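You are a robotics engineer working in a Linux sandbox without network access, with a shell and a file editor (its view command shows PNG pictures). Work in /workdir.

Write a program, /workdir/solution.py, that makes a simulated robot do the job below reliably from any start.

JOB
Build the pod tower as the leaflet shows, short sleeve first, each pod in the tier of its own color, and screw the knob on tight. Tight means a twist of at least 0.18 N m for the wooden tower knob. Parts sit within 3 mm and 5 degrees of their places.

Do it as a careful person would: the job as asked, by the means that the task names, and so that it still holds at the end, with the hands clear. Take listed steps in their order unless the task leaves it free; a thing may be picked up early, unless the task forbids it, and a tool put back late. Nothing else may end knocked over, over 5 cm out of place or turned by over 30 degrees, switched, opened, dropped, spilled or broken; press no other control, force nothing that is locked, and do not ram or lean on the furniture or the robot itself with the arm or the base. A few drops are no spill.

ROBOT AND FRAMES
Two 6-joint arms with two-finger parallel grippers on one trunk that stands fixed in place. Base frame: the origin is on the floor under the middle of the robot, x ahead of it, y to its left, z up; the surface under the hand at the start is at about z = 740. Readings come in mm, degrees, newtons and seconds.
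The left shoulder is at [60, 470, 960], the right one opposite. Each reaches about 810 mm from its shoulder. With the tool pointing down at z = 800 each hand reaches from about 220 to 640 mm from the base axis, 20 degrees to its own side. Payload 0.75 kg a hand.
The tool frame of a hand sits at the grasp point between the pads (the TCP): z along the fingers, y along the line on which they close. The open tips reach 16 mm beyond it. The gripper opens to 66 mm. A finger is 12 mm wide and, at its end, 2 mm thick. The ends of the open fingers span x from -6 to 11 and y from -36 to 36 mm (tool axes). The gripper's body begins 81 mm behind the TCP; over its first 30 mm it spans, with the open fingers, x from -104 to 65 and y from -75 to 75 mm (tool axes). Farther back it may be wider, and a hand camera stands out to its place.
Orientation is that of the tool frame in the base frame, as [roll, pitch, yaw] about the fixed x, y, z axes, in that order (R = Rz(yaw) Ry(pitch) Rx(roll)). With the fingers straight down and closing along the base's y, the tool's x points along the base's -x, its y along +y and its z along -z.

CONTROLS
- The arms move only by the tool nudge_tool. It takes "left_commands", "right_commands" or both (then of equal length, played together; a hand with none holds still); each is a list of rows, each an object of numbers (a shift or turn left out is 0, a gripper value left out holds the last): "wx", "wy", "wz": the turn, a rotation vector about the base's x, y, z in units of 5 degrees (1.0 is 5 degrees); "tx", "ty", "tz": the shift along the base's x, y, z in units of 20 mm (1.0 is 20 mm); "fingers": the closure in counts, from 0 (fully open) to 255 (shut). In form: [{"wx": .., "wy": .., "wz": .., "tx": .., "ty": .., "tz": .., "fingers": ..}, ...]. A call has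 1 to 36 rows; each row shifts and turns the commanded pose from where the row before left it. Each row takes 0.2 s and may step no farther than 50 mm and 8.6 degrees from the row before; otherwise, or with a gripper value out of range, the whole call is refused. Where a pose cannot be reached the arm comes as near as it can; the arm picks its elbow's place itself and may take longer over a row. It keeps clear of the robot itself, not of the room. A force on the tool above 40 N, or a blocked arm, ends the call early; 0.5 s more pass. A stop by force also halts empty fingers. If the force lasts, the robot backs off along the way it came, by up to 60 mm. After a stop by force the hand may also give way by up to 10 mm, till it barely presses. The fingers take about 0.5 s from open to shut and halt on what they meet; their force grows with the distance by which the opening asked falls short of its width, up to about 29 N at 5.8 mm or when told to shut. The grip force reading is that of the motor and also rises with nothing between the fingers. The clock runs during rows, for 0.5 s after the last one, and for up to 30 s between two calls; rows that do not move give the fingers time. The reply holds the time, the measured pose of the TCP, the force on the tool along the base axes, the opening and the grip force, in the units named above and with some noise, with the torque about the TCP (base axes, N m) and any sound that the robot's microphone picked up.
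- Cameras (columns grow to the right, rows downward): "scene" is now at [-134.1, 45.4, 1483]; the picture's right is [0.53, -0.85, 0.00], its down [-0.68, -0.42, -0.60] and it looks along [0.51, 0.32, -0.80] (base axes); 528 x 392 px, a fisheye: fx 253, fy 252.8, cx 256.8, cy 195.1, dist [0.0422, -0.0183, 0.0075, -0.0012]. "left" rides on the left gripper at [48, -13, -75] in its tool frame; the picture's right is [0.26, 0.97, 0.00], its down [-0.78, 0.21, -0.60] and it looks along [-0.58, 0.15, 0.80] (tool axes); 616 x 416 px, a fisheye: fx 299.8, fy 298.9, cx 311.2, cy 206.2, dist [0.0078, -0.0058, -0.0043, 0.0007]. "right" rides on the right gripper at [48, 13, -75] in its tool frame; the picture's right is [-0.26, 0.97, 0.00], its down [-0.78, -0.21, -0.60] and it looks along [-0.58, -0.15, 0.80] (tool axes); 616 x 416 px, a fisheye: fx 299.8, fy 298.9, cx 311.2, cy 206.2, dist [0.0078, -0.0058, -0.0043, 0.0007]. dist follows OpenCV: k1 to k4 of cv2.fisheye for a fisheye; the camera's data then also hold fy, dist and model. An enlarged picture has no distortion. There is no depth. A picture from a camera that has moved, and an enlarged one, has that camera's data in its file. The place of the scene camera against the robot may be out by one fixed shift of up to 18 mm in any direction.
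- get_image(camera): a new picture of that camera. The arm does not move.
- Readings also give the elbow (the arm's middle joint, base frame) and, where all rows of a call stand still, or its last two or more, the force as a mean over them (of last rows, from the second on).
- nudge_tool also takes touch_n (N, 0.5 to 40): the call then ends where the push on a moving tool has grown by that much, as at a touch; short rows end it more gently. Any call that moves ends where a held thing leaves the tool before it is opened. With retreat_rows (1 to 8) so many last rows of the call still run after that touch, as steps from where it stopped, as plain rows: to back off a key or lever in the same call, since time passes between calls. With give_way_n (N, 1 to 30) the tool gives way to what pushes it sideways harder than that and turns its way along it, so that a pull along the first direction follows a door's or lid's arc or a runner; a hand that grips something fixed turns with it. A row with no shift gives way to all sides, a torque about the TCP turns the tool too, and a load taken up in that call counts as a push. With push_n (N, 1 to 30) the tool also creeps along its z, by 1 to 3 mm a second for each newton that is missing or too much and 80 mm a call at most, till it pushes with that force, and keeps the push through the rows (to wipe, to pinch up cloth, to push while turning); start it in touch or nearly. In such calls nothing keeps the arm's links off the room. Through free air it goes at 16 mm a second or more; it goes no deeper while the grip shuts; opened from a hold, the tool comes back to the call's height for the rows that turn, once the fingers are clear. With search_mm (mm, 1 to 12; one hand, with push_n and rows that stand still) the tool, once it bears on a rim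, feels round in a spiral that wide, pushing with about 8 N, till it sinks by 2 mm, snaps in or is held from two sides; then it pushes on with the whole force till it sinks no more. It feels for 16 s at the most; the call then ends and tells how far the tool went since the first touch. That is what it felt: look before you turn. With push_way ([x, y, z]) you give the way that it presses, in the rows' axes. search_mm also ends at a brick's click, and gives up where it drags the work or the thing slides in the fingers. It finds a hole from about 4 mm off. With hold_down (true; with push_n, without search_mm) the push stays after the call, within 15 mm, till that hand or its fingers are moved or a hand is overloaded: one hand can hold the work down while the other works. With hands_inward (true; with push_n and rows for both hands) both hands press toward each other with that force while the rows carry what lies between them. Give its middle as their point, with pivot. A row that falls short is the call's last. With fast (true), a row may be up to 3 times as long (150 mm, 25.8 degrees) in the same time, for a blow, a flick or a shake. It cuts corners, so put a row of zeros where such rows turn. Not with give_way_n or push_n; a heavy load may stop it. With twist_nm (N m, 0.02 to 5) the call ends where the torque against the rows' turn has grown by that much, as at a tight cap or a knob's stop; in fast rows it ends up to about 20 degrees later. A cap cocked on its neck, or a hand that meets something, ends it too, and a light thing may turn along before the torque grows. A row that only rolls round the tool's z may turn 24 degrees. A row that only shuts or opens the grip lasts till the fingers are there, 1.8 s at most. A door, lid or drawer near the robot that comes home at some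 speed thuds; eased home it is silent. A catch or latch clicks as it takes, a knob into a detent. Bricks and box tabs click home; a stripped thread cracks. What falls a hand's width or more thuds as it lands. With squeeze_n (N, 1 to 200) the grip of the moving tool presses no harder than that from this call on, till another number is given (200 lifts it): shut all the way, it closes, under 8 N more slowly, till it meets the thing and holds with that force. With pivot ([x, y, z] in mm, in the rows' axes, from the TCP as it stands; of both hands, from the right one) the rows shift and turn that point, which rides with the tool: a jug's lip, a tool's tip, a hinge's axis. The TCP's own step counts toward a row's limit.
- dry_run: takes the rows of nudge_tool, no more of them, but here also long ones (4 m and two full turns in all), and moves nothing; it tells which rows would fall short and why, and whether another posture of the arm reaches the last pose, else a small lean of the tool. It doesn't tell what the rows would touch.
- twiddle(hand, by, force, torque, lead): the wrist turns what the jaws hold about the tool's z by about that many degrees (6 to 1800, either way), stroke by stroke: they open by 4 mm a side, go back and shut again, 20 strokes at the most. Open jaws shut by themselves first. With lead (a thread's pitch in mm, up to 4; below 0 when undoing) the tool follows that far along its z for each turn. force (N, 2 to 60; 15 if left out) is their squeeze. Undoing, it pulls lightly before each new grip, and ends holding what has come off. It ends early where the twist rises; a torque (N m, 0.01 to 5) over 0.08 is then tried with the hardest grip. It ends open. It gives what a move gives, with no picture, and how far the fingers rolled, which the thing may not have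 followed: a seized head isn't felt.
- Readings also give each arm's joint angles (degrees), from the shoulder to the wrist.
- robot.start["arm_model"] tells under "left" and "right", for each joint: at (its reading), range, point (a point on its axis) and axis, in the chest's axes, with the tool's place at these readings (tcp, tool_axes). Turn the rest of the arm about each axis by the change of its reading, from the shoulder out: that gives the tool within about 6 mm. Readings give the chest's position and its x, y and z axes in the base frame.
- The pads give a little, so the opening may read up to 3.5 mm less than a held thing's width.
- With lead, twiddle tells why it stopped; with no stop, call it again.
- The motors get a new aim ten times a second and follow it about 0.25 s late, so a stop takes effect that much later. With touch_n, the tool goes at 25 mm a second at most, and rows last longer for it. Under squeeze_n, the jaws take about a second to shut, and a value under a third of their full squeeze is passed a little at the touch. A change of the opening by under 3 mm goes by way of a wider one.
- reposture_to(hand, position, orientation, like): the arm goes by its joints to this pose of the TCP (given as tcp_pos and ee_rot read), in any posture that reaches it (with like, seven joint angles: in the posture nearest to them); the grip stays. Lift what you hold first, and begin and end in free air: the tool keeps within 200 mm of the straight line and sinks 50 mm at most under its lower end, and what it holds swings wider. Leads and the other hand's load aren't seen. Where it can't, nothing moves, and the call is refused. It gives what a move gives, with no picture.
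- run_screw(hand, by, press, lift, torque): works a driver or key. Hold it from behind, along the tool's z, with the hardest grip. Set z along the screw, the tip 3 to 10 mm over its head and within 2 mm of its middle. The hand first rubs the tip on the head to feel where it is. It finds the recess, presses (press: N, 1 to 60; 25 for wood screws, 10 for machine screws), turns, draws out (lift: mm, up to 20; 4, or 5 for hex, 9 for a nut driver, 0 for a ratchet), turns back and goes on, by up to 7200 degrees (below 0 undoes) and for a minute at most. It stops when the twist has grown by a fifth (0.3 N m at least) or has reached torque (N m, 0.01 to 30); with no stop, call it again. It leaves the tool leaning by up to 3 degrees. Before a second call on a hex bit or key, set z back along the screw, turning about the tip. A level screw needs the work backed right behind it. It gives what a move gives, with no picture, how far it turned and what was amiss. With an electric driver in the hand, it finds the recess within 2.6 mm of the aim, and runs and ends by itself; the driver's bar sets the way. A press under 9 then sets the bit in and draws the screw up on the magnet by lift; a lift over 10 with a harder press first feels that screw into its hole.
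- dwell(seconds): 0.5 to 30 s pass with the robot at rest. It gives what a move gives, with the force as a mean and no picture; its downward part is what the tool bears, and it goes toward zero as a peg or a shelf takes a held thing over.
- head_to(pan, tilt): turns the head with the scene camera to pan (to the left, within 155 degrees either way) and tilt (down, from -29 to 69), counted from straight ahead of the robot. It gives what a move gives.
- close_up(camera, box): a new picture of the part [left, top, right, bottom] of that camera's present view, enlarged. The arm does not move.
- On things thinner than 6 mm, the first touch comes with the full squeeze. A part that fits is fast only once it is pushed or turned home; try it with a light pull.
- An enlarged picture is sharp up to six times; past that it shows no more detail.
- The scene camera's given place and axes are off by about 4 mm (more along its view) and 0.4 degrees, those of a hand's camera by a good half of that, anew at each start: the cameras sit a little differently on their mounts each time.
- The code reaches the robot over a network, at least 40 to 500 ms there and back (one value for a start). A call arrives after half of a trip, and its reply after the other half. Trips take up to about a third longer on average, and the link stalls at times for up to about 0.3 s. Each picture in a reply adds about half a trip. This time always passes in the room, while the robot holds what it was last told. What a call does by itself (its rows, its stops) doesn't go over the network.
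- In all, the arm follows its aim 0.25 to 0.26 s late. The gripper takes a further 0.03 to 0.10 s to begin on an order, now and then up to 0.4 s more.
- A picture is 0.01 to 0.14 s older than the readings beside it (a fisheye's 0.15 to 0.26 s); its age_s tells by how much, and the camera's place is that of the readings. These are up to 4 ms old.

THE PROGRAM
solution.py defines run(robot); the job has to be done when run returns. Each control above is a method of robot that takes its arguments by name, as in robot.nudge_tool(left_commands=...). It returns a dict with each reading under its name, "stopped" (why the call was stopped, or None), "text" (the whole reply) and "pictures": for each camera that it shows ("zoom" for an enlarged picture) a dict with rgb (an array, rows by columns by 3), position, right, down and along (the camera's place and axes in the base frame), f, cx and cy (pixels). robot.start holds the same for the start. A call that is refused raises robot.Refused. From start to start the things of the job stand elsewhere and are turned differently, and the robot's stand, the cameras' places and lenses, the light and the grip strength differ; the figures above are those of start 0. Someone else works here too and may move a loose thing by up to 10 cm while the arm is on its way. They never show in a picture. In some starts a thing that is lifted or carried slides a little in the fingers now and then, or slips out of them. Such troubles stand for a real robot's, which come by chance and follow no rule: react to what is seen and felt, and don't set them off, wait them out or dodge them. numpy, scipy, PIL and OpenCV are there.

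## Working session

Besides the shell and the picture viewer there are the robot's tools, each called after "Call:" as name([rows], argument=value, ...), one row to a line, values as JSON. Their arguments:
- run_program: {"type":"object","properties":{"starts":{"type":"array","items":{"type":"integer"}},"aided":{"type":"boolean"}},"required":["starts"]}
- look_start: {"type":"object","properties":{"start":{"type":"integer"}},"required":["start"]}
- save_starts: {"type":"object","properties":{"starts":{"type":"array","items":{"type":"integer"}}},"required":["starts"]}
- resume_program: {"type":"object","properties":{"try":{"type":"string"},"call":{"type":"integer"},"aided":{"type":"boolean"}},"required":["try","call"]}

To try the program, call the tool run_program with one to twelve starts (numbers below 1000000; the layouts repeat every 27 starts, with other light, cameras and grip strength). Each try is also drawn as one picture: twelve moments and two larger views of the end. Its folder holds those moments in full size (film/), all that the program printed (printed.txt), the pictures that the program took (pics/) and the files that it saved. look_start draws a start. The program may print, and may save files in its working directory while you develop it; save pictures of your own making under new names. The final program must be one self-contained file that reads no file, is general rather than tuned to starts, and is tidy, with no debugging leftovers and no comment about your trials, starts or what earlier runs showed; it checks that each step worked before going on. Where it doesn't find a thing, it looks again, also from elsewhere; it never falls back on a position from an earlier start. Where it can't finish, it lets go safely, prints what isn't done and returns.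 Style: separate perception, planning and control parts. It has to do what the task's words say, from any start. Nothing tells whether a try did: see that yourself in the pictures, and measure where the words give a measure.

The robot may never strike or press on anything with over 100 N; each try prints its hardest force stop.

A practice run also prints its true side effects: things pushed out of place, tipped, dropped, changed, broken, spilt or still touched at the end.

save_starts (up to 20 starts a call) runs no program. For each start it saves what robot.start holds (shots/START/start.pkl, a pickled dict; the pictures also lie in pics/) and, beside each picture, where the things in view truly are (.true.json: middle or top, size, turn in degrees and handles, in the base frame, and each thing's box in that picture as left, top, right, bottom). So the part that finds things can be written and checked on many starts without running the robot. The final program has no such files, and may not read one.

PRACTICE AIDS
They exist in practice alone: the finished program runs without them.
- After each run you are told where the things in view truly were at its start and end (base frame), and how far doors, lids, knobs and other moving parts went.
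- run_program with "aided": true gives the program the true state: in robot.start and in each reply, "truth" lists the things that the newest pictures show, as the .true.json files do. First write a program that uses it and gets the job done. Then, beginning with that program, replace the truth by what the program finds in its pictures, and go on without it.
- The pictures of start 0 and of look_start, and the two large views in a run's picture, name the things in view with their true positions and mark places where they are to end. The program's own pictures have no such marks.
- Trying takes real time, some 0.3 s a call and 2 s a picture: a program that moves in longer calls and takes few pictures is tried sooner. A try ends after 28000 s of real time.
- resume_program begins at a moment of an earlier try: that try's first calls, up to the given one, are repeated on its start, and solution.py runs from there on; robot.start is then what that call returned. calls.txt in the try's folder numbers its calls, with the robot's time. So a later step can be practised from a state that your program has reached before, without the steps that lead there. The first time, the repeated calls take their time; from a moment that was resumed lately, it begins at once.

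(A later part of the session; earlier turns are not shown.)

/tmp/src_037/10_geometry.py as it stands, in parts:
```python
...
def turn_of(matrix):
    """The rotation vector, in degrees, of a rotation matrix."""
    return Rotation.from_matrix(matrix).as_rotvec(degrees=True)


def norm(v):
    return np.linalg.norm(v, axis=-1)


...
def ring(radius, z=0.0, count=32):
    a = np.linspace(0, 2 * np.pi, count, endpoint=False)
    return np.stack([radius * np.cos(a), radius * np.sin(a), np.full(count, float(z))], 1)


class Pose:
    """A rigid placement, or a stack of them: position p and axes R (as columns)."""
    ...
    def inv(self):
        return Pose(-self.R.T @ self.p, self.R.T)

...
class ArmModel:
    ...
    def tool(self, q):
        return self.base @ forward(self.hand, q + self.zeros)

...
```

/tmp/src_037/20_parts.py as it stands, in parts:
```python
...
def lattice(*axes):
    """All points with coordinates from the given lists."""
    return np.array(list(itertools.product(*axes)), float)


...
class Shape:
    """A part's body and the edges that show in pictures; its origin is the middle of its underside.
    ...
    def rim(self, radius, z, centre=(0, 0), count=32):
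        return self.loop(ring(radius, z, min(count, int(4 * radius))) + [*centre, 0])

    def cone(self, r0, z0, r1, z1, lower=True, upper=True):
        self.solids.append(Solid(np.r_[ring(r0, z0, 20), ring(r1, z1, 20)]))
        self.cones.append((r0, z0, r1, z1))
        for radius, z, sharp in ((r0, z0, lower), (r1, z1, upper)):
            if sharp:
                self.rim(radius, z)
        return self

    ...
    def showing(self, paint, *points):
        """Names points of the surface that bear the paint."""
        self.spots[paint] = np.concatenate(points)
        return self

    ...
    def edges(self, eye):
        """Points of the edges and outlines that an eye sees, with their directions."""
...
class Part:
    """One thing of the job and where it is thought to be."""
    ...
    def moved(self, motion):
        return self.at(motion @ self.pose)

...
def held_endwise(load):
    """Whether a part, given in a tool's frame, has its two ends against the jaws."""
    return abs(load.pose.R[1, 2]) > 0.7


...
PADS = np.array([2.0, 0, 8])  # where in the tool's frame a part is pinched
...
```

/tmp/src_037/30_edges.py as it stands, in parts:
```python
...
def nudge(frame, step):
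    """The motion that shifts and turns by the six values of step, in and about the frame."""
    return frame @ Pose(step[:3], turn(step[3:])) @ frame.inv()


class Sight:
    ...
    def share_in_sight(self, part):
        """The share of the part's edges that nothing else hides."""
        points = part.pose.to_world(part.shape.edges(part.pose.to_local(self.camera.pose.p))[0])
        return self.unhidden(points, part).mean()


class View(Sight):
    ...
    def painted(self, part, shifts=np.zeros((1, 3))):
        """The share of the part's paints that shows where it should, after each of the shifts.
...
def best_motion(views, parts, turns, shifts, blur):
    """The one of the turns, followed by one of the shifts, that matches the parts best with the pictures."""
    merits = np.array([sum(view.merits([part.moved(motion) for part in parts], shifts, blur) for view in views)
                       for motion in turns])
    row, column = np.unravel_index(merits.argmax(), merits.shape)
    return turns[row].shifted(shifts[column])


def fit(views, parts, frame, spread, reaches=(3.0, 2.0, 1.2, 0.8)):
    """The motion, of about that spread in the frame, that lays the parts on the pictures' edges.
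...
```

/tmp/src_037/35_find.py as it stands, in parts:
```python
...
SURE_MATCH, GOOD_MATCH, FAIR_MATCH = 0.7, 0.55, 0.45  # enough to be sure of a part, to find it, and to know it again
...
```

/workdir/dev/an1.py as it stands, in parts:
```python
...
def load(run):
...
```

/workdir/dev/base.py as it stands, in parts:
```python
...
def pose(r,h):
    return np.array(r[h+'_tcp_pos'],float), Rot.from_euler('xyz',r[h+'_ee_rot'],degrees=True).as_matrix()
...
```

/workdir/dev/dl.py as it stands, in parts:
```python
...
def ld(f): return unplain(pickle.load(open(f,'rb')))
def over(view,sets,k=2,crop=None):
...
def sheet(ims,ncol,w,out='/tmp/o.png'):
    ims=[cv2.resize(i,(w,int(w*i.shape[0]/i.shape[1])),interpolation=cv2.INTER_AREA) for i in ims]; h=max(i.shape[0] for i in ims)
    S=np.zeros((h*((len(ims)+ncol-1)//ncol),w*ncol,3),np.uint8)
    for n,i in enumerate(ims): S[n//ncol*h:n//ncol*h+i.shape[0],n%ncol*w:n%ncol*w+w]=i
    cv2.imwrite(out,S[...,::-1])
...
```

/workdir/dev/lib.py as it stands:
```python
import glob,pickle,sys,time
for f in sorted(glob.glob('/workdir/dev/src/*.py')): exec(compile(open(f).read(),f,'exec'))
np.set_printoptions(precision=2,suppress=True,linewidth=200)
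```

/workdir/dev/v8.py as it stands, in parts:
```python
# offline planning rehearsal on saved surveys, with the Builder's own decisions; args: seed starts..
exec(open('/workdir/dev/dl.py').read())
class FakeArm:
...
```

```bash
cd /workdir; cat > /tmp/t25.py <<'EOF'
exec(open('/workdir/dev/dl.py').read())
def opts(view, tool, load):
    pads, part = tool @ Pose(PADS), load.moved(tool)
    expected, options = max(view.share_in_sight(part), 0.1), []
    sides = () if held_endwise(load) else (-1, 1)
    near, far = ([(nudge(pads, [0, 0, 0, 0, side * angle, 0]), 12) for angle in angles for side in sides]
                 for angles in ((5, 10, 16, 23, 31), range(40, 91, 10)))
    for swing, reach in [(Pose(), reach) for reach in (0, 3, 12)] + near:
        steps = np.arange(-reach, reach + 1.0)
        seen = part.moved(best_motion([view], [part], [swing], lattice(steps, [0], steps) @ tool.R.T, 1.0))
        motion, share = fit([view], [seen], pads, (2, 0.7, 2, 1, 4, 1), (2.0, 1.2, 0.8, 0.6))
        seen = seen.moved(motion)
        s2=share* min(1.0, 0.15 + view.share_in_sight(seen) / expected)
        l=seen.moved(tool.inv())
        print(reach, round(float(norm(turn_of(swing.R)))), 'share %.2f %.2f'%(share,s2),'d',(l.middle-load.middle).round(1),'turn',turn_of(l.pose.R@load.pose.R.T).round(1), 'n',len(view.edges([seen])[0]), 'paint %.2f'%view.painted(seen)[0])
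        options.append((s2,seen))
    return options
ims=[]
for n in (505,524):
    (v,tool,load),r,truth=ld('runs/037_start133/load_%04d.pkl'%n)
    o=opts(v,tool,load)
    ims.append(over(v,[([o[1][1]],(255,255,0))],2,60))
    ims.append(over(v,[([r[0].moved(tool)],(255,0,255))],2,60))
sheet(ims,2,600)
EOF
python3 /tmp/t25.py; ls runs/03[3-7]*/load_*.pkl | wc -l
```

```text
0 0 share 0.87 0.87 d [-0.9  1.3 -0.9] turn [-0.1 -0.7  0.1] n 56 paint 1.00
3 0 share 0.90 0.90 d [-1.1  1.4 -1. ] turn [0.1 2.4 0. ] n 56 paint 1.00
12 0 share 0.90 0.90 d [-1.1  1.4 -1. ] turn [0.1 2.4 0. ] n 56 paint 1.00
12 5 share 0.88 0.88 d [-1.1  1.3 -0.8] turn [ 0.  -1.7  0. ] n 56 paint 1.00
12 5 share 0.84 0.84 d [-0.9  1.3 -1.4] turn [0.1 3.3 0. ] n 56 paint 1.00
12 10 share 0.69 0.69 d [-1.4  1.3 -0.1] turn [-0.2 -5.7  0. ] n 56 paint 1.00
12 10 share 0.70 0.70 d [-0.3  1.2 -2.3] turn [0.  5.2 0. ] n 57 paint 1.00
12 16 share 0.83 0.83 d [ 0.4  1.2 -2.3] turn [ -0.1 -17.3   0.1] n 53 paint 1.00
12 16 share 0.52 0.52 d [ 0.1  0.9 -4.6] turn [-0.  15.6  0.1] n 59 paint 1.00
12 23 share 0.75 0.75 d [ 0.2  0.6 -2.3] turn [  0.  -21.4   0. ] n 53 paint 1.00
12 23 share 0.40 0.40 d [-0.2  0.9 -3.7] turn [-0.1 22.6  0. ] n 56 paint 1.00
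12 31 share 0.94 0.94 d [-0.6  0.7 -2.6] turn [ -0.  -32.7   0. ] n 52 paint 1.00
12 31 share 0.48 0.48 d [-2.5  0.9 -4. ] turn [-0.  29.2 -0. ] n 55 paint 1.00
0 0 share 0.89 0.89 d [-1.   0.2 -1. ] turn [-0.1 -1.   0. ] n 54 paint 1.00
3 0 share 0.92 0.92 d [-1.1  0.3 -0.8] turn [-0.1 -1.3 -0. ] n 53 paint 1.00
12 0 share 0.92 0.92 d [-1.1  0.3 -0.8] turn [-0.1 -1.3 -0. ] n 53 paint 1.00
12 5 share 0.92 0.92 d [-1.5  0.3 -0.2] turn [-0.  -2.5 -0. ] n 53 paint 1.00
12 5 share 0.79 0.79 d [-0.4  0.1 -1.9] turn [ 0.1  0.5 -0. ] n 53 paint 1.00
12 10 share 0.83 0.83 d [-1.7  0.4  0.2] turn [ 0.  -4.6 -0. ] n 52 paint 1.00
12 10 share 0.65 0.65 d [-0.2  0.  -2.2] turn [ 0.1  1.9 -0. ] n 53 paint 1.00
12 16 share 0.56 0.56 d [-4.5  0.6  3.4] turn [ -0.  -15.7  -0. ] n 50 paint 1.00
12 16 share 0.63 0.63 d [-0.9  0.2 -2.1] turn [ 0.  14.7 -0. ] n 54 paint 1.00
12 23 share 0.65 0.65 d [-5.9  0.6  2.3] turn [ -0.1 -24.4  -0.1] n 47 paint 1.00
12 23 share 0.43 0.43 d [-0.4  0.1 -2.8] turn [ 0.  22.6 -0. ] n 54 paint 1.00
12 31 share 0.95 0.95 d [-1.  -0.5 -2.5] turn [ -0.  -32.9  -0. ] n 44 paint 1.00
12 31 share 0.43 0.43 d [-3.1  0.1 -2.9] turn [-0.1 27.6 -0. ] n 54 paint 1.00
306
```

View /tmp/o.png

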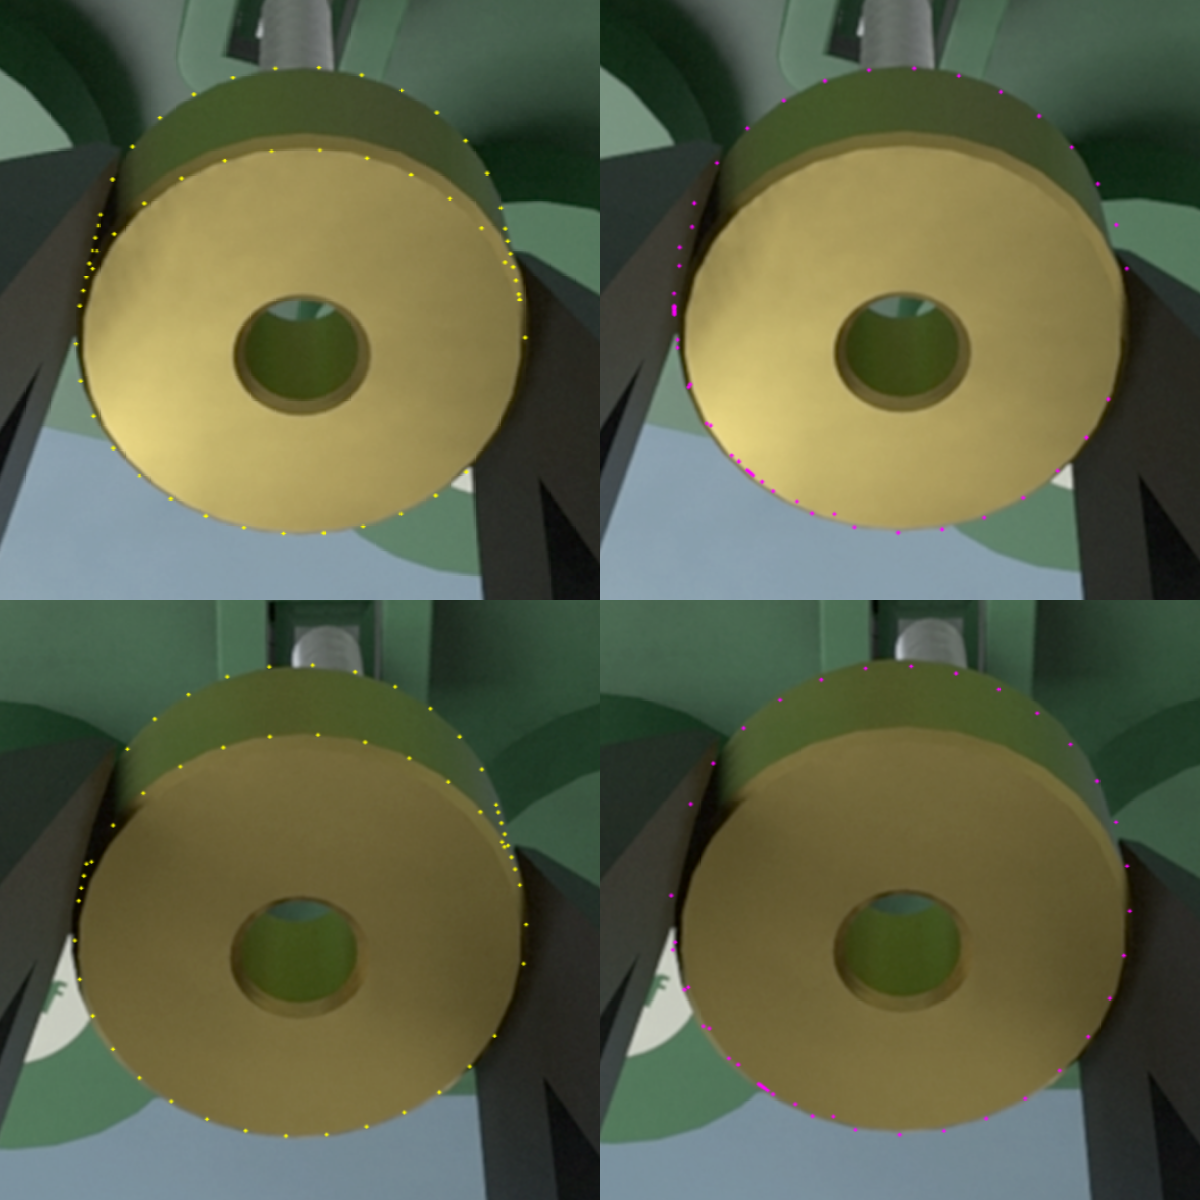

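```bash
cd /workdir; cat > /tmp/t26.py <<'EOF'
import sys
exec(open('/workdir/dev/dl.py').read())
def opts(view, tool, load):
    pads, part = tool @ Pose(PADS), load.moved(tool)
    expected, options = max(view.share_in_sight(part), 0.1), []
    sides = () if held_endwise(load) else (-1, 1)
    near, far = ([(nudge(pads, [0, 0, 0, 0, side * angle, 0]), 12) for angle in angles for side in sides]
                 for angles in ((5, 10, 16, 23, 31), range(40, 91, 10)))
    spins = [(nudge(part.pose, [0, 0, 0, 0, 0, angle]), 3) for angle in range(-32, 33, 7) if load.shape.square]
    for guesses in ([(Pose(), reach) for reach in (0, 3, 12)] + near + spins, far):
        for swing, reach in guesses:
            steps = np.arange(-reach, reach + 1.0)
            seen = part.moved(best_motion([view], [part], [swing], lattice(steps, [0], steps) @ tool.R.T, 1.0))
            motion, share = fit([view], [seen], pads, (2, 0.7, 2, 1, 4, 1), (2.0, 1.2, 0.8, 0.6))
            seen = seen.moved(motion)
            share *= min(1.0, 0.15 + view.share_in_sight(seen) / expected)
            options.append((share, norm(seen.middle - part.middle), norm(turn_of(seen.pose.R @ part.pose.R.T)), seen))
        if max(o[0] for o in options) > SURE_MATCH: break
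    return options
bore=Shape("brass", 12, 14, 6, 28, two_way=True).cone(14, 0, 14, 12).rim(3.9, 11.75).rim(3.9, 0.25).showing("brass", ring(9.5, 12, 12), ring(9.5, 0, 12))
fs=sorted(glob.glob('runs/03*/load_*.pkl'))[int(sys.argv[1])::2]
for f in fs:
    try: (v,tool,load),r,truth=ld(f)
    except Exception as e: continue
    load=Part(load.kind,load.pose)
    if load.kind!='ferrule' and norm(turn_of(r[0].pose.R@load.pose.R.T))<6 and norm(r[0].middle-load.middle)<3: continue
    o=opts(v,tool,load)
    pick=lambda o,cap: max(o,key=lambda x:x[0]-min(0.003*(x[1]+x[2]),cap))
    a,b=pick(o,0.04),pick(o,0.12)
    s='%s %-12s old %.2f d%.1f t%.0f | new %.2f d%.1f t%.0f'%(f[5:],load.kind,*a[:3],*b[:3])
    if load.kind=='ferrule':
        o2=opts(v,tool,Part('ferrule',load.pose,bore)); c=pick(o2,0.12)
        rival=max([x[0] for x in o2 if abs(x[2]-c[2])>15],default=0); rival0=max([x[0] for x in o if abs(x[2]-b[2])>15],default=0)
        s+=' rival %.2f | bore %.2f d%.1f t%.0f rival %.2f diff %.2f'%(rival0,*c[:3],rival,norm(c[3].middle-b[3].middle))
    print(s,flush=True)
EOF
(python3 /tmp/t26.py 0 > /tmp/a0.txt & python3 /tmp/t26.py 1 > /tmp/a1.txt; wait); sort /tmp/a0.txt /tmp/a1.txt | cut -c1-150
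```

```text
031_start108/load_0497.pkl ferrule      old 0.93 d2.5 t1 | new 0.93 d2.5 t1 rival 0.54 | bore 0.94 d2.6 t1 rival 0.41 diff 0.20
031_start108/load_0504.pkl ferrule      old 0.93 d1.0 t1 | new 0.93 d1.0 t1 rival 0.61 | bore 0.94 d0.3 t1 rival 0.50 diff 0.79
031_start109/load_0423.pkl ferrule      old 0.96 d1.3 t2 | new 0.96 d1.3 t2 rival 0.62 | bore 0.93 d0.7 t1 rival 0.49 diff 0.59
031_start109/load_0432.pkl ferrule      old 0.97 d0.6 t0 | new 0.97 d0.6 t0 rival 0.61 | bore 0.94 d1.6 t3 rival 0.48 diff 1.14
031_start110/load_0401.pkl ferrule      old 0.88 d1.3 t1 | new 0.88 d1.3 t1 rival 0.56 | bore 0.85 d1.3 t1 rival 0.48 diff 0.02
031_start110/load_0410.pkl ferrule      old 0.94 d0.5 t1 | new 0.94 d0.5 t1 rival 0.57 | bore 0.86 d0.7 t0 rival 0.48 diff 0.80
031_start111/load_0434.pkl ferrule      old 0.91 d1.0 t1 | new 0.91 d1.0 t1 rival 0.80 | bore 0.96 d1.0 t1 rival 0.63 diff 0.28
031_start111/load_0440.pkl ferrule      old 0.94 d0.1 t0 | new 0.94 d0.1 t0 rival 0.83 | bore 0.93 d0.2 t0 rival 0.58 diff 0.12
031_start111/load_0469.pkl knob         old 0.93 d3.0 t0 | new 0.93 d3.0 t0
031_start112/load_0194.pkl red pod      old 0.87 d3.4 t1 | new 0.87 d3.4 t1
031_start112/load_0298.pkl green tier   old 0.74 d4.8 t0 | new 0.74 d4.8 t0
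031_start112/load_0363.pkl green pod    old 0.91 d22.9 t57 | new 0.91 d22.9 t57
031_start112/load_0369.pkl green pod    old 0.87 d23.0 t57 | new 0.87 d23.0 t57
031_start112/load_0375.pkl green pod    old 0.88 d23.1 t57 | new 0.88 d23.1 t57
031_start112/load_0381.pkl green pod    old 0.96 d23.3 t56 | new 0.96 d23.3 t56
031_start112/load_0387.pkl green pod    old 0.94 d23.2 t57 | new 0.94 d23.2 t57
031_start112/load_0393.pkl green pod    old 0.91 d20.8 t55 | new 0.91 d20.8 t55
031_start112/load_0399.pkl green pod    old 0.88 d18.8 t51 | new 0.88 d18.8 t51
031_start112/load_0408.pkl green pod    old 0.87 d6.3 t21 | new 0.87 d6.3 t21
031_start112/load_0487.pkl ferrule      old 0.92 d2.8 t1 | new 0.92 d2.8 t1 rival 0.35 | bore 0.80 d2.3 t1 rival 0.37 diff 0.77
031_start112/load_0496.pkl ferrule      old 0.92 d2.0 t0 | new 0.92 d2.0 t0 rival 0.38 | bore 0.82 d2.0 t0 rival 0.50 diff 0.03
031_start113/load_0501.pkl ferrule      old 0.91 d1.3 t1 | new 0.91 d1.3 t1 rival 0.33 | bore 0.88 d1.3 t0 rival 0.46 diff 0.14
031_start113/load_0507.pkl ferrule      old 0.96 d0.2 t2 | new 0.96 d0.2 t2 rival 0.45 | bore 0.91 d0.3 t2 rival 0.39 diff 0.21
032_start115/load_0451.pkl ferrule      old 0.90 d1.8 t1 | new 0.90 d1.8 t1 rival 0.62 | bore 0.90 d1.7 t1 rival 0.62 diff 0.16
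032_start115/load_0458.pkl ferrule      old 0.93 d0.9 t1 | new 0.93 d0.9 t1 rival 0.64 | bore 0.89 d0.8 t1 rival 0.58 diff 0.07
032_start116/load_0375.pkl red pod      old 0.89 d0.4 t7 | new 0.89 d0.4 t7
032_start116/load_0579.pkl ferrule      old 0.93 d1.3 t1 | new 0.93 d1.3 t1 rival 0.57 | bore 0.90 d1.3 t2 rival 0.53 diff 0.19
032_start116/load_0587.pkl ferrule      old 0.95 d0.7 t0 | new 0.95 d0.7 t0 rival 0.56 | bore 0.86 d0.7 t0 rival 0.52 diff 0.10
032_start117/load_0368.pkl long sleeve  old 0.90 d3.8 t3 | new 0.90 d3.8 t3
032_start117/load_0559.pkl ferrule      old 0.95 d1.6 t3 | new 0.95 d1.6 t3 rival 0.58 | bore 0.94 d1.5 t1 rival 0.53 diff 0.68
032_start117/load_0569.pkl ferrule      old 0.95 d0.4 t1 | new 0.95 d0.4 t1 rival 0.61 | bore 0.89 d2.1 t5 rival 0.56 diff 1.85
032_start119/load_0271.pkl red pod      old 0.87 d3.2 t0 | new 0.87 d3.2 t0
032_start119/load_0525.pkl ferrule      old 0.96 d1.3 t1 | new 0.96 d1.3 t1 rival 0.47 | bore 0.93 d1.3 t1 rival 0.56 diff 0.06
032_start119/load_0534.pkl ferrule      old 0.96 d0.6 t0 | new 0.96 d0.6 t0 rival 0.49 | bore 0.90 d1.0 t0 rival 0.54 diff 0.88
036_start122/load_0125.pkl short sleeve old 0.86 d0.9 t9 | new 0.86 d0.9 t9
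036_start122/load_0308.pkl green tier   old 0.85 d7.6 t1 | new 0.85 d7.6 t1
036_start122/load_0430.pkl ferrule      old 0.96 d0.9 t2 | new 0.96 d0.9 t2 rival 0.79 | bore 0.94 d1.0 t1 rival 0.84 diff 0.12
036_start122/load_0439.pkl ferrule      old 0.95 d0.1 t4 | new 0.95 d0.1 t4 rival 0.69 | bore 0.94 d0.4 t1 rival 0.80 diff 0.55
036_start126/load_0450.pkl ferrule      old 0.96 d2.6 t2 | new 0.96 d2.6 t2 rival 0.63 | bore 0.99 d1.6 t1 rival 0.53 diff 2.07
036_start126/load_0457.pkl ferrule      old 0.91 d1.3 t1 | new 0.91 d1.3 t1 rival 0.51 | bore 0.88 d2.2 t1 rival 0.49 diff 0.93
036_start127/load_0093.pkl ferrule      old 0.96 d2.2 t1 | new 0.96 d2.2 t1 rival 0.79 | bore 0.88 d2.2 t1 rival 0.61 diff 0.09
036_start127/load_0489.pkl ferrule      old 0.96 d2.9 t2 | new 0.96 d2.9 t2 rival 0.48 | bore 0.90 d1.9 t1 rival 0.43 diff 1.17
036_start127/load_0496.pkl ferrule      old 0.97 d0.6 t1 | new 0.97 d0.6 t1 rival 0.55 | bore 0.86 d1.2 t1 rival 0.46 diff 0.60
036_start128/load_0488.pkl ferrule      old 0.89 d3.9 t3 | new 0.89 d3.9 t3 rival 0.47 | bore 0.82 d1.9 t1 rival 0.47 diff 2.28
036_start128/load_0495.pkl ferrule      old 0.92 d0.9 t2 | new 0.92 d0.9 t2 rival 0.55 | bore 0.86 d2.0 t5 rival 0.49 diff 1.64
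036_start129/load_0084.pkl ferrule      old 0.95 d2.5 t2 | new 0.95 d2.5 t2 rival 0.90 | bore 0.85 d2.4 t2 rival 0.66 diff 0.09
036_start129/load_0255.pkl red tier     old 0.82 d0.9 t21 | new 0.82 d0.9 t21
036_start129/load_0579.pkl ferrule      old 1.00 d0.4 t2 | new 1.00 d0.4 t2 rival 0.71 | bore 0.97 d1.0 t2 rival 0.74 diff 0.60
036_start129/load_0586.pkl ferrule      old 0.98 d0.5 t1 | new 0.98 d0.5 t1 rival 0.61 | bore 0.96 d0.5 t1 rival 0.67 diff 0.08
036_start130/load_0525.pkl ferrule      old 0.96 d2.5 t1 | new 0.96 d2.5 t1 rival 0.59 | bore 0.92 d2.1 t1 rival 0.50 diff 0.44
036_start130/load_0531.pkl ferrule      old 1.00 d0.6 t0 | new 1.00 d0.6 t0 rival 0.57 | bore 0.92 d0.7 t0 rival 0.57 diff 0.08
037_start131/load_0477.pkl ferrule      old 0.98 d0.5 t2 | new 0.98 d0.5 t2 rival 0.56 | bore 0.91 d2.0 t2 rival 0.47 diff 1.93
037_start131/load_0483.pkl ferrule      old 0.96 d0.4 t3 | new 0.96 d0.4 t3 rival 0.62 | bore 0.94 d0.4 t3 rival 0.50 diff 0.10
037_start132/load_0085.pkl ferrule      old 1.00 d1.7 t1 | new 1.00 d1.7 t1 rival 0.88 | bore 0.89 d1.7 t1 rival 0.41 diff 0.29
037_start132/load_0490.pkl ferrule      old 0.97 d1.1 t3 | new 0.97 d1.1 t3 rival 0.71 | bore 0.87 d1.1 t1 rival 0.71 diff 1.10
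037_start132/load_0496.pkl ferrule      old 0.98 d1.6 t0 | new 0.98 d1.6 t0 rival 0.69 | bore 0.95 d1.4 t5 rival 0.72 diff 0.26
037_start133/load_0103.pkl ferrule      old 0.96 d0.8 t2 | new 0.96 d0.8 t2 rival 0.91 | bore 0.93 d0.7 t3 rival 0.69 diff 0.58
037_start133/load_0373.pkl green tier   old 0.89 d6.8 t1 | new 0.89 d6.8 t1
037_start133/load_0505.pkl ferrule      old 0.94 d2.8 t33 | new 0.90 d2.1 t2 rival 0.94 | bore 0.94 d2.1 t2 rival 0.74 diff 0.17
037_start133/load_0524.pkl ferrule      old 0.95 d2.7 t33 | new 0.92 d1.4 t1 rival 0.95 | bore 0.90 d1.4 t1 rival 0.72 diff 0.13
037_start134/load_0165.pkl short sleeve old 0.99 d3.4 t2 | new 0.99 d3.4 t2
037_start134/load_0458.pkl ferrule      old 0.94 d1.5 t1 | new 0.94 d1.5 t1 rival 0.78 | bore 0.97 d1.4 t3 rival 0.74 diff 0.40
037_start134/load_0464.pkl ferrule      old 0.94 d0.7 t0 | new 0.94 d0.7 t0 rival 0.74 | bore 0.94 d0.9 t1 rival 0.73 diff 0.21
037_start135/load_0211.pkl red tier     old 0.87 d7.3 t1 | new 0.87 d7.3 t1
037_start135/load_0262.pkl red pod      old 0.89 d7.7 t2 | new 0.89 d7.7 t2
037_start135/load_0284.pkl red pod      old 0.94 d3.2 t0 | new 0.94 d3.2 t0
037_start135/load_0379.pkl green tier   old 0.80 d10.6 t2 | new 0.80 d10.6 t2
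037_start135/load_0429.pkl green pod    old 0.94 d6.9 t1 | new 0.94 d6.9 t1
037_start135/load_0507.pkl ferrule      old 0.94 d2.3 t2 | new 0.94 d2.3 t2 rival 0.47 | bore 0.81 d2.2 t1 rival 0.47 diff 1.16
037_start135/load_0519.pkl ferrule      old 0.97 d1.2 t0 | new 0.97 d1.2 t0 rival 0.52 | bore 0.87 d1.7 t1 rival 0.46 diff 0.49
037_start136/load_0159.pkl red pod      old 0.89 d3.1 t0 | new 0.89 d3.1 t0
037_start136/load_0327.pkl green pod    old 0.90 d3.3 t2 | new 0.90 d3.3 t2
037_start136/load_0394.pkl ferrule      old 0.92 d0.9 t2 | new 0.92 d0.9 t2 rival 0.62 | bore 0.94 d0.9 t2 rival 0.53 diff 0.05
037_start136/load_0401.pkl ferrule      old 0.96 d0.9 t1 | new 0.96 d0.9 t1 rival 0.65 | bore 0.90 d0.5 t3 rival 0.48 diff 1.30
037_start136/load_0423.pkl knob         old 0.89 d3.7 t0 | new 0.89 d3.7 t0
```

```bash
cd /workdir/dev/src; cat 35_find.py 55_site.py
```

```text
# ======================================================================================
# Perception: finding the parts, the table and whatever else stands on it
# ======================================================================================

NEAR, FAR, WIDE = 150.0, 900.0, 750.0  # the stretch of the table's level that is mapped
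CELL = 2.5
ON_TABLE = (4, 4, 0.01, 0.01, 0.01, 5)  # spread of a resting part's pose
SURE_MATCH, GOOD_MATCH, FAIR_MATCH = 0.7, 0.55, 0.45  # enough to be sure of a part, to find it, and to know it again


def level_points(cell, z=TABLE):
    """A grid over the mapped stretch: rows run from far to near, columns from left to right."""
    x, y = np.meshgrid(np.arange(FAR, NEAR, -cell), np.arange(WIDE, -WIDE, -cell), indexing="ij")
    return np.stack([x, y, np.full_like(x, z)], -1)


def cell_of(points):
    """Column and row in the maps, not rounded."""
    return (np.array([WIDE, FAR]) - np.asarray(points)[..., 1::-1]) / CELL


def footprint(points):
    """The cells of the map under the points' convex hull."""
    cells = np.zeros((int((FAR - NEAR) / CELL), int(2 * WIDE / CELL)), np.uint8)
    return cv2.fillConvexPoly(cells, cv2.convexHull((cell_of(points) * 16).round().astype(np.int32)), 1, shift=4) > 0


def distance_to(cells):
    """The distance from each cell of the map to the nearest of those cells."""
    steps = cv2.distanceTransform((~cells).astype(np.uint8), cv2.DIST_L2, 5)
    return np.maximum(CELL * np.minimum(steps, cells.size) - 0.5, 0)


def look_up(cells, points):
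    """A map's values under the points."""
    column, row = np.clip(cell_of(points).round().astype(int), 0, np.array(cells.shape[1::-1]) - 1).T
    return cells[row, column]


def flat_shifts(reach, step):
    steps = np.arange(-(reach // step), reach // step + 1) * step
    return lattice(steps, steps, [0])


def mosaic(cameras):
    """One camera that looks straight down, with 1 mm pixels on the table, made of pictures from one place."""
    size, eye = (int(FAR - NEAR), int(2 * WIDE)), cameras[0].pose.p
    rgb, best = np.zeros((*size, 3), np.uint8), np.full(size, -np.inf, np.float32)
    for camera in cameras:
        pixels = cv2.resize(camera.project(level_points(5.0) + [-2, -2, 0]).astype(np.float32), size[::-1])
        inside = np.minimum(pixels, np.float32(camera.size - 1) - pixels).min(-1)
        worth = np.where(inside > 0, inside + np.float32(camera.focal[0]), inside)
        rgb[worth > best] = sample(camera.rgb, pixels)[worth > best]
        best = np.maximum(best, worth)
    return Camera({"rgb": rgb, "position": eye, "right": [0, -1, 0], "down": [-1, 0, 0], "along": [0, 0, -1],
                   "f": eye[2] - TABLE, "cx": WIDE - eye[1], "cy": FAR - eye[0]})


def likely_places(view, shape, region, upset):
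    """Places on the table where the shape's paint shows and nothing known accounts for it."""
    points = level_points(2 * CELL, TABLE + min(shape.height * 0.7, 12 if shape.square else 40))
    pixels, bare = view.camera.project(points), ~view.covered_by(view.screens, 3)
    cover = sample(view.paint(shape.paint) * bare, pixels)
    if shape.paint == "steel":
        glints = sample(view.paint("glint") * bare, pixels) * upset[::2, ::2]
        cover = np.maximum(cover * sample(view.paint("speck"), pixels), glints)
    cover *= view.camera.shows(pixels) * region[::2, ::2]
    size = shape.radius / (2 * CELL)
    cover = blurred(cover, 0.6 * size) - blurred(cover, 1.8 * size)
    peaks = (cover >= cv2.dilate(cover, disc(size))) & (cover > 0.1)
    return points[peaks][np.argsort(-cover[peaks])][:24, :2]


def refit(view, part, spread=ON_TABLE):
    """The part laid exactly on the picture, and how well it matches there, 0 to 1."""
    motion, share = fit([view], [part], Pose(part.middle), spread)
    part = part.moved(motion)
    return part, share * min(1.0, 0.3 + view.painted(part)[0]) * min(1.0, 0.5 + view.share_in_sight(part))


def yaws_about(place, angles):
    return [nudge(Pose(place), [0, 0, 0, 0, 0, angle]) for angle in angles]


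def match_near(view, kind, place, rest, spread=ON_TABLE):
    """The best match for a part that rests in the given way near the place."""
    part = Part(kind, rest.shifted([*place, TABLE]))
    shifts = flat_shifts(18 + 0.4 * part.shape.height * (not part.shape.square), 3)
    sets = [range(0, 90, 5)] if part.shape.square else [range(k, 360, 16) for k in (0, 8)] if 5 < rest.lean < 175 else [[0]]
    motions = [best_motion([view], [part], yaws_about(part.middle, angles), shifts, 2.0) for angles in sets]
    return max((refit(view, part.moved(motion), spread) for motion in motions), key=lambda match: match[1])


def find_parts(view, wanted, region, upset=False, spread=ON_TABLE, witnesses=()):
    """Looks in a region of the table for upright parts of the wanted kinds, and in its upset cells for fallen ones.

    Other cameras may bear witness where two matches vie with each other.
    """
    found, upset = [], region & upset
    for _, kinds in itertools.groupby(SHAPES, lambda k: (SHAPES[k].paint, SHAPES[k].square)):
        missing = [kind for kind in kinds for _ in range(wanted.count(kind))]
        if not missing:
            continue
        rest_of_view = view.behind(found)
        matches = [match_near(rest_of_view, kind, place, rest, spread)
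                   for place in likely_places(rest_of_view, SHAPES[missing[0]], region, upset)
                   for kind in sorted(set(missing))
                   for rest in (SHAPES[kind].rests() if look_up(upset, place) else [Pose()])]
        ranks = {part: match for part, match in matches if match > GOOD_MATCH}
        for witness in map(View, witnesses):
            for part in ranks:
                ranks[part] += 2 * witness.merits([part], flat_shifts(3, 1), 1.0).max() / len(witnesses)
        for part in sorted(ranks, key=ranks.get, reverse=True):
            if part.kind in missing and not any(overlap(part, other) for other in found):
                missing.remove(part.kind)
                found.append(part)
    return found


def attitudes(shape):
    """Axes of a part in all ways of lying that look different, some 20 degrees apart."""
    for lean in range(0, 61, 12) if shape.square else range(0, 91 if shape.two_way else 181, 18):
        for azimuth in np.linspace(0, 360, int(18 * np.sin(np.radians(lean))) + 1, endpoint=False):
            for spin in range(0, 90, 12) if shape.square else [0]:
                yield rz(azimuth) @ ry(lean) @ rz(spin - azimuth)


def find_stray(views, kind, places):
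    """The best match for a part that lies in any way, and on whatever, near one of the places."""
    shape, options = SHAPES[kind], []
    steps = np.arange(-4, 5) * (8 if shape.square else 3.5)
    shifts = lattice(steps, steps, steps[1:-1] / (1 + shape.square))
    for place, axes in itertools.product(places, attitudes(shape)):
        part = Part(kind, Pose(place - shape.height / 2 * axes[:, 2], axes))
        merits = sum(view.merits([part], shifts, 4.0 if shape.square else 2.0) for view in views)
        merits[part.corners[:, 2].min() + shifts[:, 2] < TABLE - 6] = 0
        options.append((merits.max(), part.moved(Pose(shifts[merits.argmax()]))))
    matches = []
    for _, part in sorted(options, key=lambda option: -option[0])[:12]:
        for reaches in ((6.0, 4.0, 3.0), (3.0, 2.0, 1.5)):
            part = part.moved(fit(views, [part], Pose(part.middle), (4, 4, 4, 10, 10, 10), reaches)[0])
        shares = [refit(view, part, (2, 2, 2, 2, 2, 2))[1] for view in views if view.share_in_sight(part) > 0.35]
        matches.append((part, sum(shares) / max(len(shares), 2)))
    return max(matches, key=lambda match: match[1])


def overlap(a, b):
    """Whether two resting parts would take up the same room."""
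    sizes = [0.7 * p.shape.radius if p.shape.square else min(p.shape.radius, p.shape.height / 2) for p in (a, b)]
    return norm((a.middle - b.middle)[:2]) < 0.9 * sum(sizes) + 8 * (a.shape.paint == b.shape.paint)


def bare_table(view):
    """Which pixels of a mosaic show the bare table top."""
    middle = np.s_[250:550:4, 300:-300:4]
    tint = np.median(view.tint[middle].reshape(-1, 2), axis=0)
    bare = (norm(blurred(view.tint, 1.5) - tint) < 0.13) & (view.light > np.median(view.light[middle]) - 0.9)
    bare = opened(bare, 2).astype(np.uint8)
    _, patches, stats, _ = cv2.connectedComponentsWithStats(bare)
    return patches == 1 + stats[1:, cv2.CC_STAT_AREA].argmax(), bare > 0


def table_top(view):
    """The cells of the map that lie on the table."""
    outline = cv2.convexHull(cv2.findNonZero(bare_table(view)[0].astype(np.uint8)))
    top = cv2.fillConvexPoly(np.zeros(view.light.shape, np.float32), outline, 1)
    return sample(top, view.camera.project(level_points(CELL))) > 0.5


def clutter_heights(view, parts, table):
    """How high, at the most, things that are no part of the job stand on each cell of the table."""
    strange = opened(~bare_table(view)[1] & ~view.covered_by(parts, 6), 5)
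    strange = cv2.morphologyEx(strange, cv2.MORPH_CLOSE, disc(5))
    hidden = np.maximum(strange, view.covered_by(parts, 6))
    standing = table & (sample(strange, view.camera.project(level_points(CELL))) > 0.5)
    heights = np.zeros(table.shape, np.float32)
    for height in range(20, 300, 20):
        heights[standing] = height
        standing &= sample(hidden, view.camera.project(level_points(CELL, TABLE + height))) > 0.5
    return heights

# ======================================================================================
# Planning: where the tower is built, and where parts are put aside
# ======================================================================================

UPRIGHT_REACH = 550.0  # how far from its shoulder a hand can screw the knob on


@dataclass
class Site:
    """Where the foot is to stand, the parts in its way, and the hand and tool pose that drag it there."""

    pose: Pose
    swept: np.ndarray
    blockers: list
    hand: str = None
    tool: Pose = None


def present_site(world):
    return Site(world.foot.pose, footprint(world.foot.corners), [])


def spans(points):
    """The level distances from the left and the right shoulder."""
    return np.stack([norm((points - SHOULDER[hand])[..., :2]) for hand in HANDS], -1)


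def drag_grip(planner, shift):
    """The cost, hand and tool pose of the best grip on the post for dragging the foot by the shift."""
    foot = planner.world.foot
    options = [(hand, tool) for tilt in (34, 42, 50, 58) for tool in side_grips(foot, tilt) for hand in HANDS]
    bounds = np.array([sum(planner.approach_strain(hand, tool.shifted(share * shift)) for share in (0, 0.5, 1.1)) / 3
                       for hand, tool in options])
    index, cost = cheapest(bounds, lambda i: planner.approach_crowding(foot, options[i][1]))
    return (cost, None, None) if index is None else (cost, *options[index])


def choose_site(planner):
    """A site where one hand can screw the knob on and both can serve the tower, with the least to clear away."""
    world = planner.world
    foot, plate = world.foot, world.foot.pose.to_world(rounded_square(62.5, 4, 0, 16))
    places = np.r_[[foot.pose.p], lattice(range(280, 620, 15), range(-240, 241, 15), [TABLE])]
    shifts, near, far = places - foot.pose.p, spans(places).min(1), spans(places).max(1)
    moving = norm(shifts) > 0
    bounds = norm(shifts) / 250 + 1.2 * moving + (np.maximum(near - 500, 0) / 55) ** 2 + (np.maximum(far - 625, 0) / 45) ** 2
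    bounds[near > UPRIGHT_REACH - 20 * moving] = np.inf
    for knob in (part for part in world.loose if part.kind == "knob"):
        bounds += 0.8 * (spans(knob.middle)[spans(places).argmin(1)] > 570)
    inland, sites = distance_to(~world.table | (world.clutter > 0)), {}

    def further_cost(index):
        swept = np.r_[plate, plate + shifts[index]]
        sides = ConvexHull(swept[:, :2]).equations
        blockers = [part for part in world.loose
                    if moving[index] and (part.corners[:, :2] @ sides[:, :2].T + sides[:, 2]).max(1).min() < 22]
        sites[index] = Site(foot.pose.shifted(shifts[index]), footprint(swept), blockers)
        if not moving[index]:
            return 0.0
        if look_up(inland, plate + shifts[index]).min() < 30:
            return np.inf
        cost = sum(1 + 0.5 * part.shape.square for part in blockers)
        if bounds[index] + cost < best[0]:
            strain, sites[index].hand, sites[index].tool = drag_grip(planner, shifts[index])
            cost += strain / 2
            best[0] = min(best[0], bounds[index] + cost)
        return cost

    best = [np.inf]
    return sites.get(cheapest(bounds, further_cost)[0])


def free_spots(world, part, site):
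    """Seats on the open table for a part, the handiest first."""
    others = world.without(part)
    taken = np.any([~world.table, world.clutter > 0, site.swept, *(footprint(p.corners) for p in others.parts)], axis=0)
    spots = lattice(range(260, 700, 20), range(-600, 601, 20), [TABLE])
    elbow_room = np.minimum(look_up(distance_to(taken), spots), look_up(distance_to(site.swept), spots) - 20) - part.shape.radius
    near, main = spans(spots).min(1), spans(spots)[:, spans(site.pose.p).argmin()]
    behind = (spots[:, 0] > site.pose.p[0]) & (abs(spots[:, 1] - 1.3 * site.pose.p[1]) < 120)
    cost = (np.maximum(45 - elbow_room, 0) / 25) ** 2 + norm(spots - part.middle) / 700 + 1.5 * behind
    cost += (np.maximum(abs(near - 420) - 80, 0) / 70) ** 2 + np.maximum(main - 530, 0) / (20 if part.kind == "knob" else 500)
    cost[elbow_room < 14] = np.inf
    for _ in range(45):
        if np.isinf(cost).all():
            break
        spot = spots[cost.argmin()]
        cost[norm(spots - spot) < 50] = np.inf
        yield spot


def table_seats(spot, rest, drop=6):
    turns = range(0, 90, 15) if rest.lean < 5 else range(0, 360, 30)
    return [Seat(Pose(spot, rz(angle)) @ rest, LIFT, drop, "table") for angle in turns]


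def readiness(planner, part, site):
    """A test of whether the part could go straight from a pose to the tower when its turn has come."""
    later = planner.given(planner.world.without(part).ahead(part.kind, site.pose))
    seats = tower_seats(later.world)
    return lambda pose: later.transfer([part.at(pose)], seats, enough=4) is not None


def plan_relay(planner, part, site):
    """A transfer that stands the part on a free spot from which it can go to the tower."""
    ready = readiness(planner, part, site)
    for spot in free_spots(planner.world, part, site):
        seats = table_seats(spot, Pose())
        plan = planner.transfer([part], seats, 1.0)
        if plan and ready(plan.placing.seat.pose):
            return plan
        seats = [seat for seat in seats if plan and part.shape.square and ready(seat.pose)]
        if seats and (plan := planner.transfer([part], seats, 1.0)):
            return plan
    return None


def plan_passing(planner, part, site):
    """A transfer that stands the part on a free spot from which it can be relayed."""
    ready, cleared = readiness(planner, part, site), planner.given(planner.world.without(part))
    spots = list(free_spots(planner.world, part, site))
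    goals = [table_seats(spot, Pose()) for spot in itertools.islice((s for s in spots if ready(Pose(s))), 3)]
    for spot in spots:
        plan = planner.transfer([part], table_seats(spot, Pose()), 1.0)
        if plan and any(cleared.transfer([part.at(plan.placing.seat.pose)], seats, 4) for seats in goals):
            return plan
    return None


def plan_standing(planner, part, site):
    """A transfer that stands the part on any free spot."""
    return first(planner.transfer([part], table_seats(spot, Pose()), 1.0) for spot in free_spots(planner.world, part, site))


def plan_laying(planner, part, site):
    """A transfer that lays a fallen part on its side in such a way that it can be stood up from there."""
    cleared = planner.given(planner.world.without(part))
    rests = sorted((rest for rest in part.shape.rests() if 5 < rest.lean < 120), key=lambda rest: rest.lean)
    for spot, rest in itertools.product(itertools.islice(free_spots(planner.world, part, site), 12), rests):
        shoulder = SHOULDER[HANDS[spans(spot).argmin()]]
        for seat in sorted(table_seats(spot, rest, 14), key=lambda s: s.pose.R[:, 2] @ (spot - shoulder))[:5]:
            plan = planner.transfer([part], [seat], 1.0)
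            if plan and cleared.transfer([part.at(seat.pose)], table_seats(spot, Pose()), 4):
                return plan
    return None


def plan_nearing(planner, part, site):
    """A transfer that takes a part which can't go straight to the tower one step nearer to that."""
    if part.pose.lean < 5 or (part.pose.lean > 175 and part.shape.two_way):
        ways = (plan_relay, plan_passing)
    else:
        ways = (plan_relay, plan_standing, plan_laying) if part.pose.lean < 125 else (plan_laying,)
    return first(way(planner, part, site) for way in ways)


def plan_moving_out(planner, part, site):
    """A transfer that takes a hemmed-in part into the open: upright, upside down, or else lying."""
    rests = sorted(part.shape.rests(), key=lambda rest: abs(wrap(rest.lean, 180)))
    spots = list(itertools.islice(free_spots(planner.world, part, site), 12))
    return first(planner.transfer([part], table_seats(spot, rest, 14), 1.0) for rest in rests for spot in spots)


def plan_making_room(planner, part, site):
    """A transfer that takes away another loose part which keeps the part from being brought to the tower."""
    world = planner.world
    others = [other for other in world.loose if other is not part]
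    for other in sorted(others, key=lambda other: norm(other.middle - part.middle) + norm(other.middle - site.pose.p)):
        freed = planner.given(world.without(other))
        plan = freed.transfer([part], tower_seats(world), 4) or plan_nearing(freed, part, site)
        if plan:
            needed = np.any([footprint(ring(part.shape.radius + 50) + p) for p in (part.middle, plan.placing.goal.p)], axis=0)
            if plan := plan_standing(planner, other, replace(site, swept=site.swept | needed)):
                return plan
    return None


def plan_setting_down(planner, hand, load, site):
    """A placing that puts a held part on a free spot: upright, or else in any way that it can rest."""
    for drop, rest in itertools.product((6, 25), sorted(load.shape.rests(), key=lambda rest: rest.lean)):
        for spot in free_spots(planner.world, load.at(Pose(site.pose.p)), site):
            if placing := planner.placing(hand, load, table_seats(spot, rest, drop)):
                return placing
    return None
```

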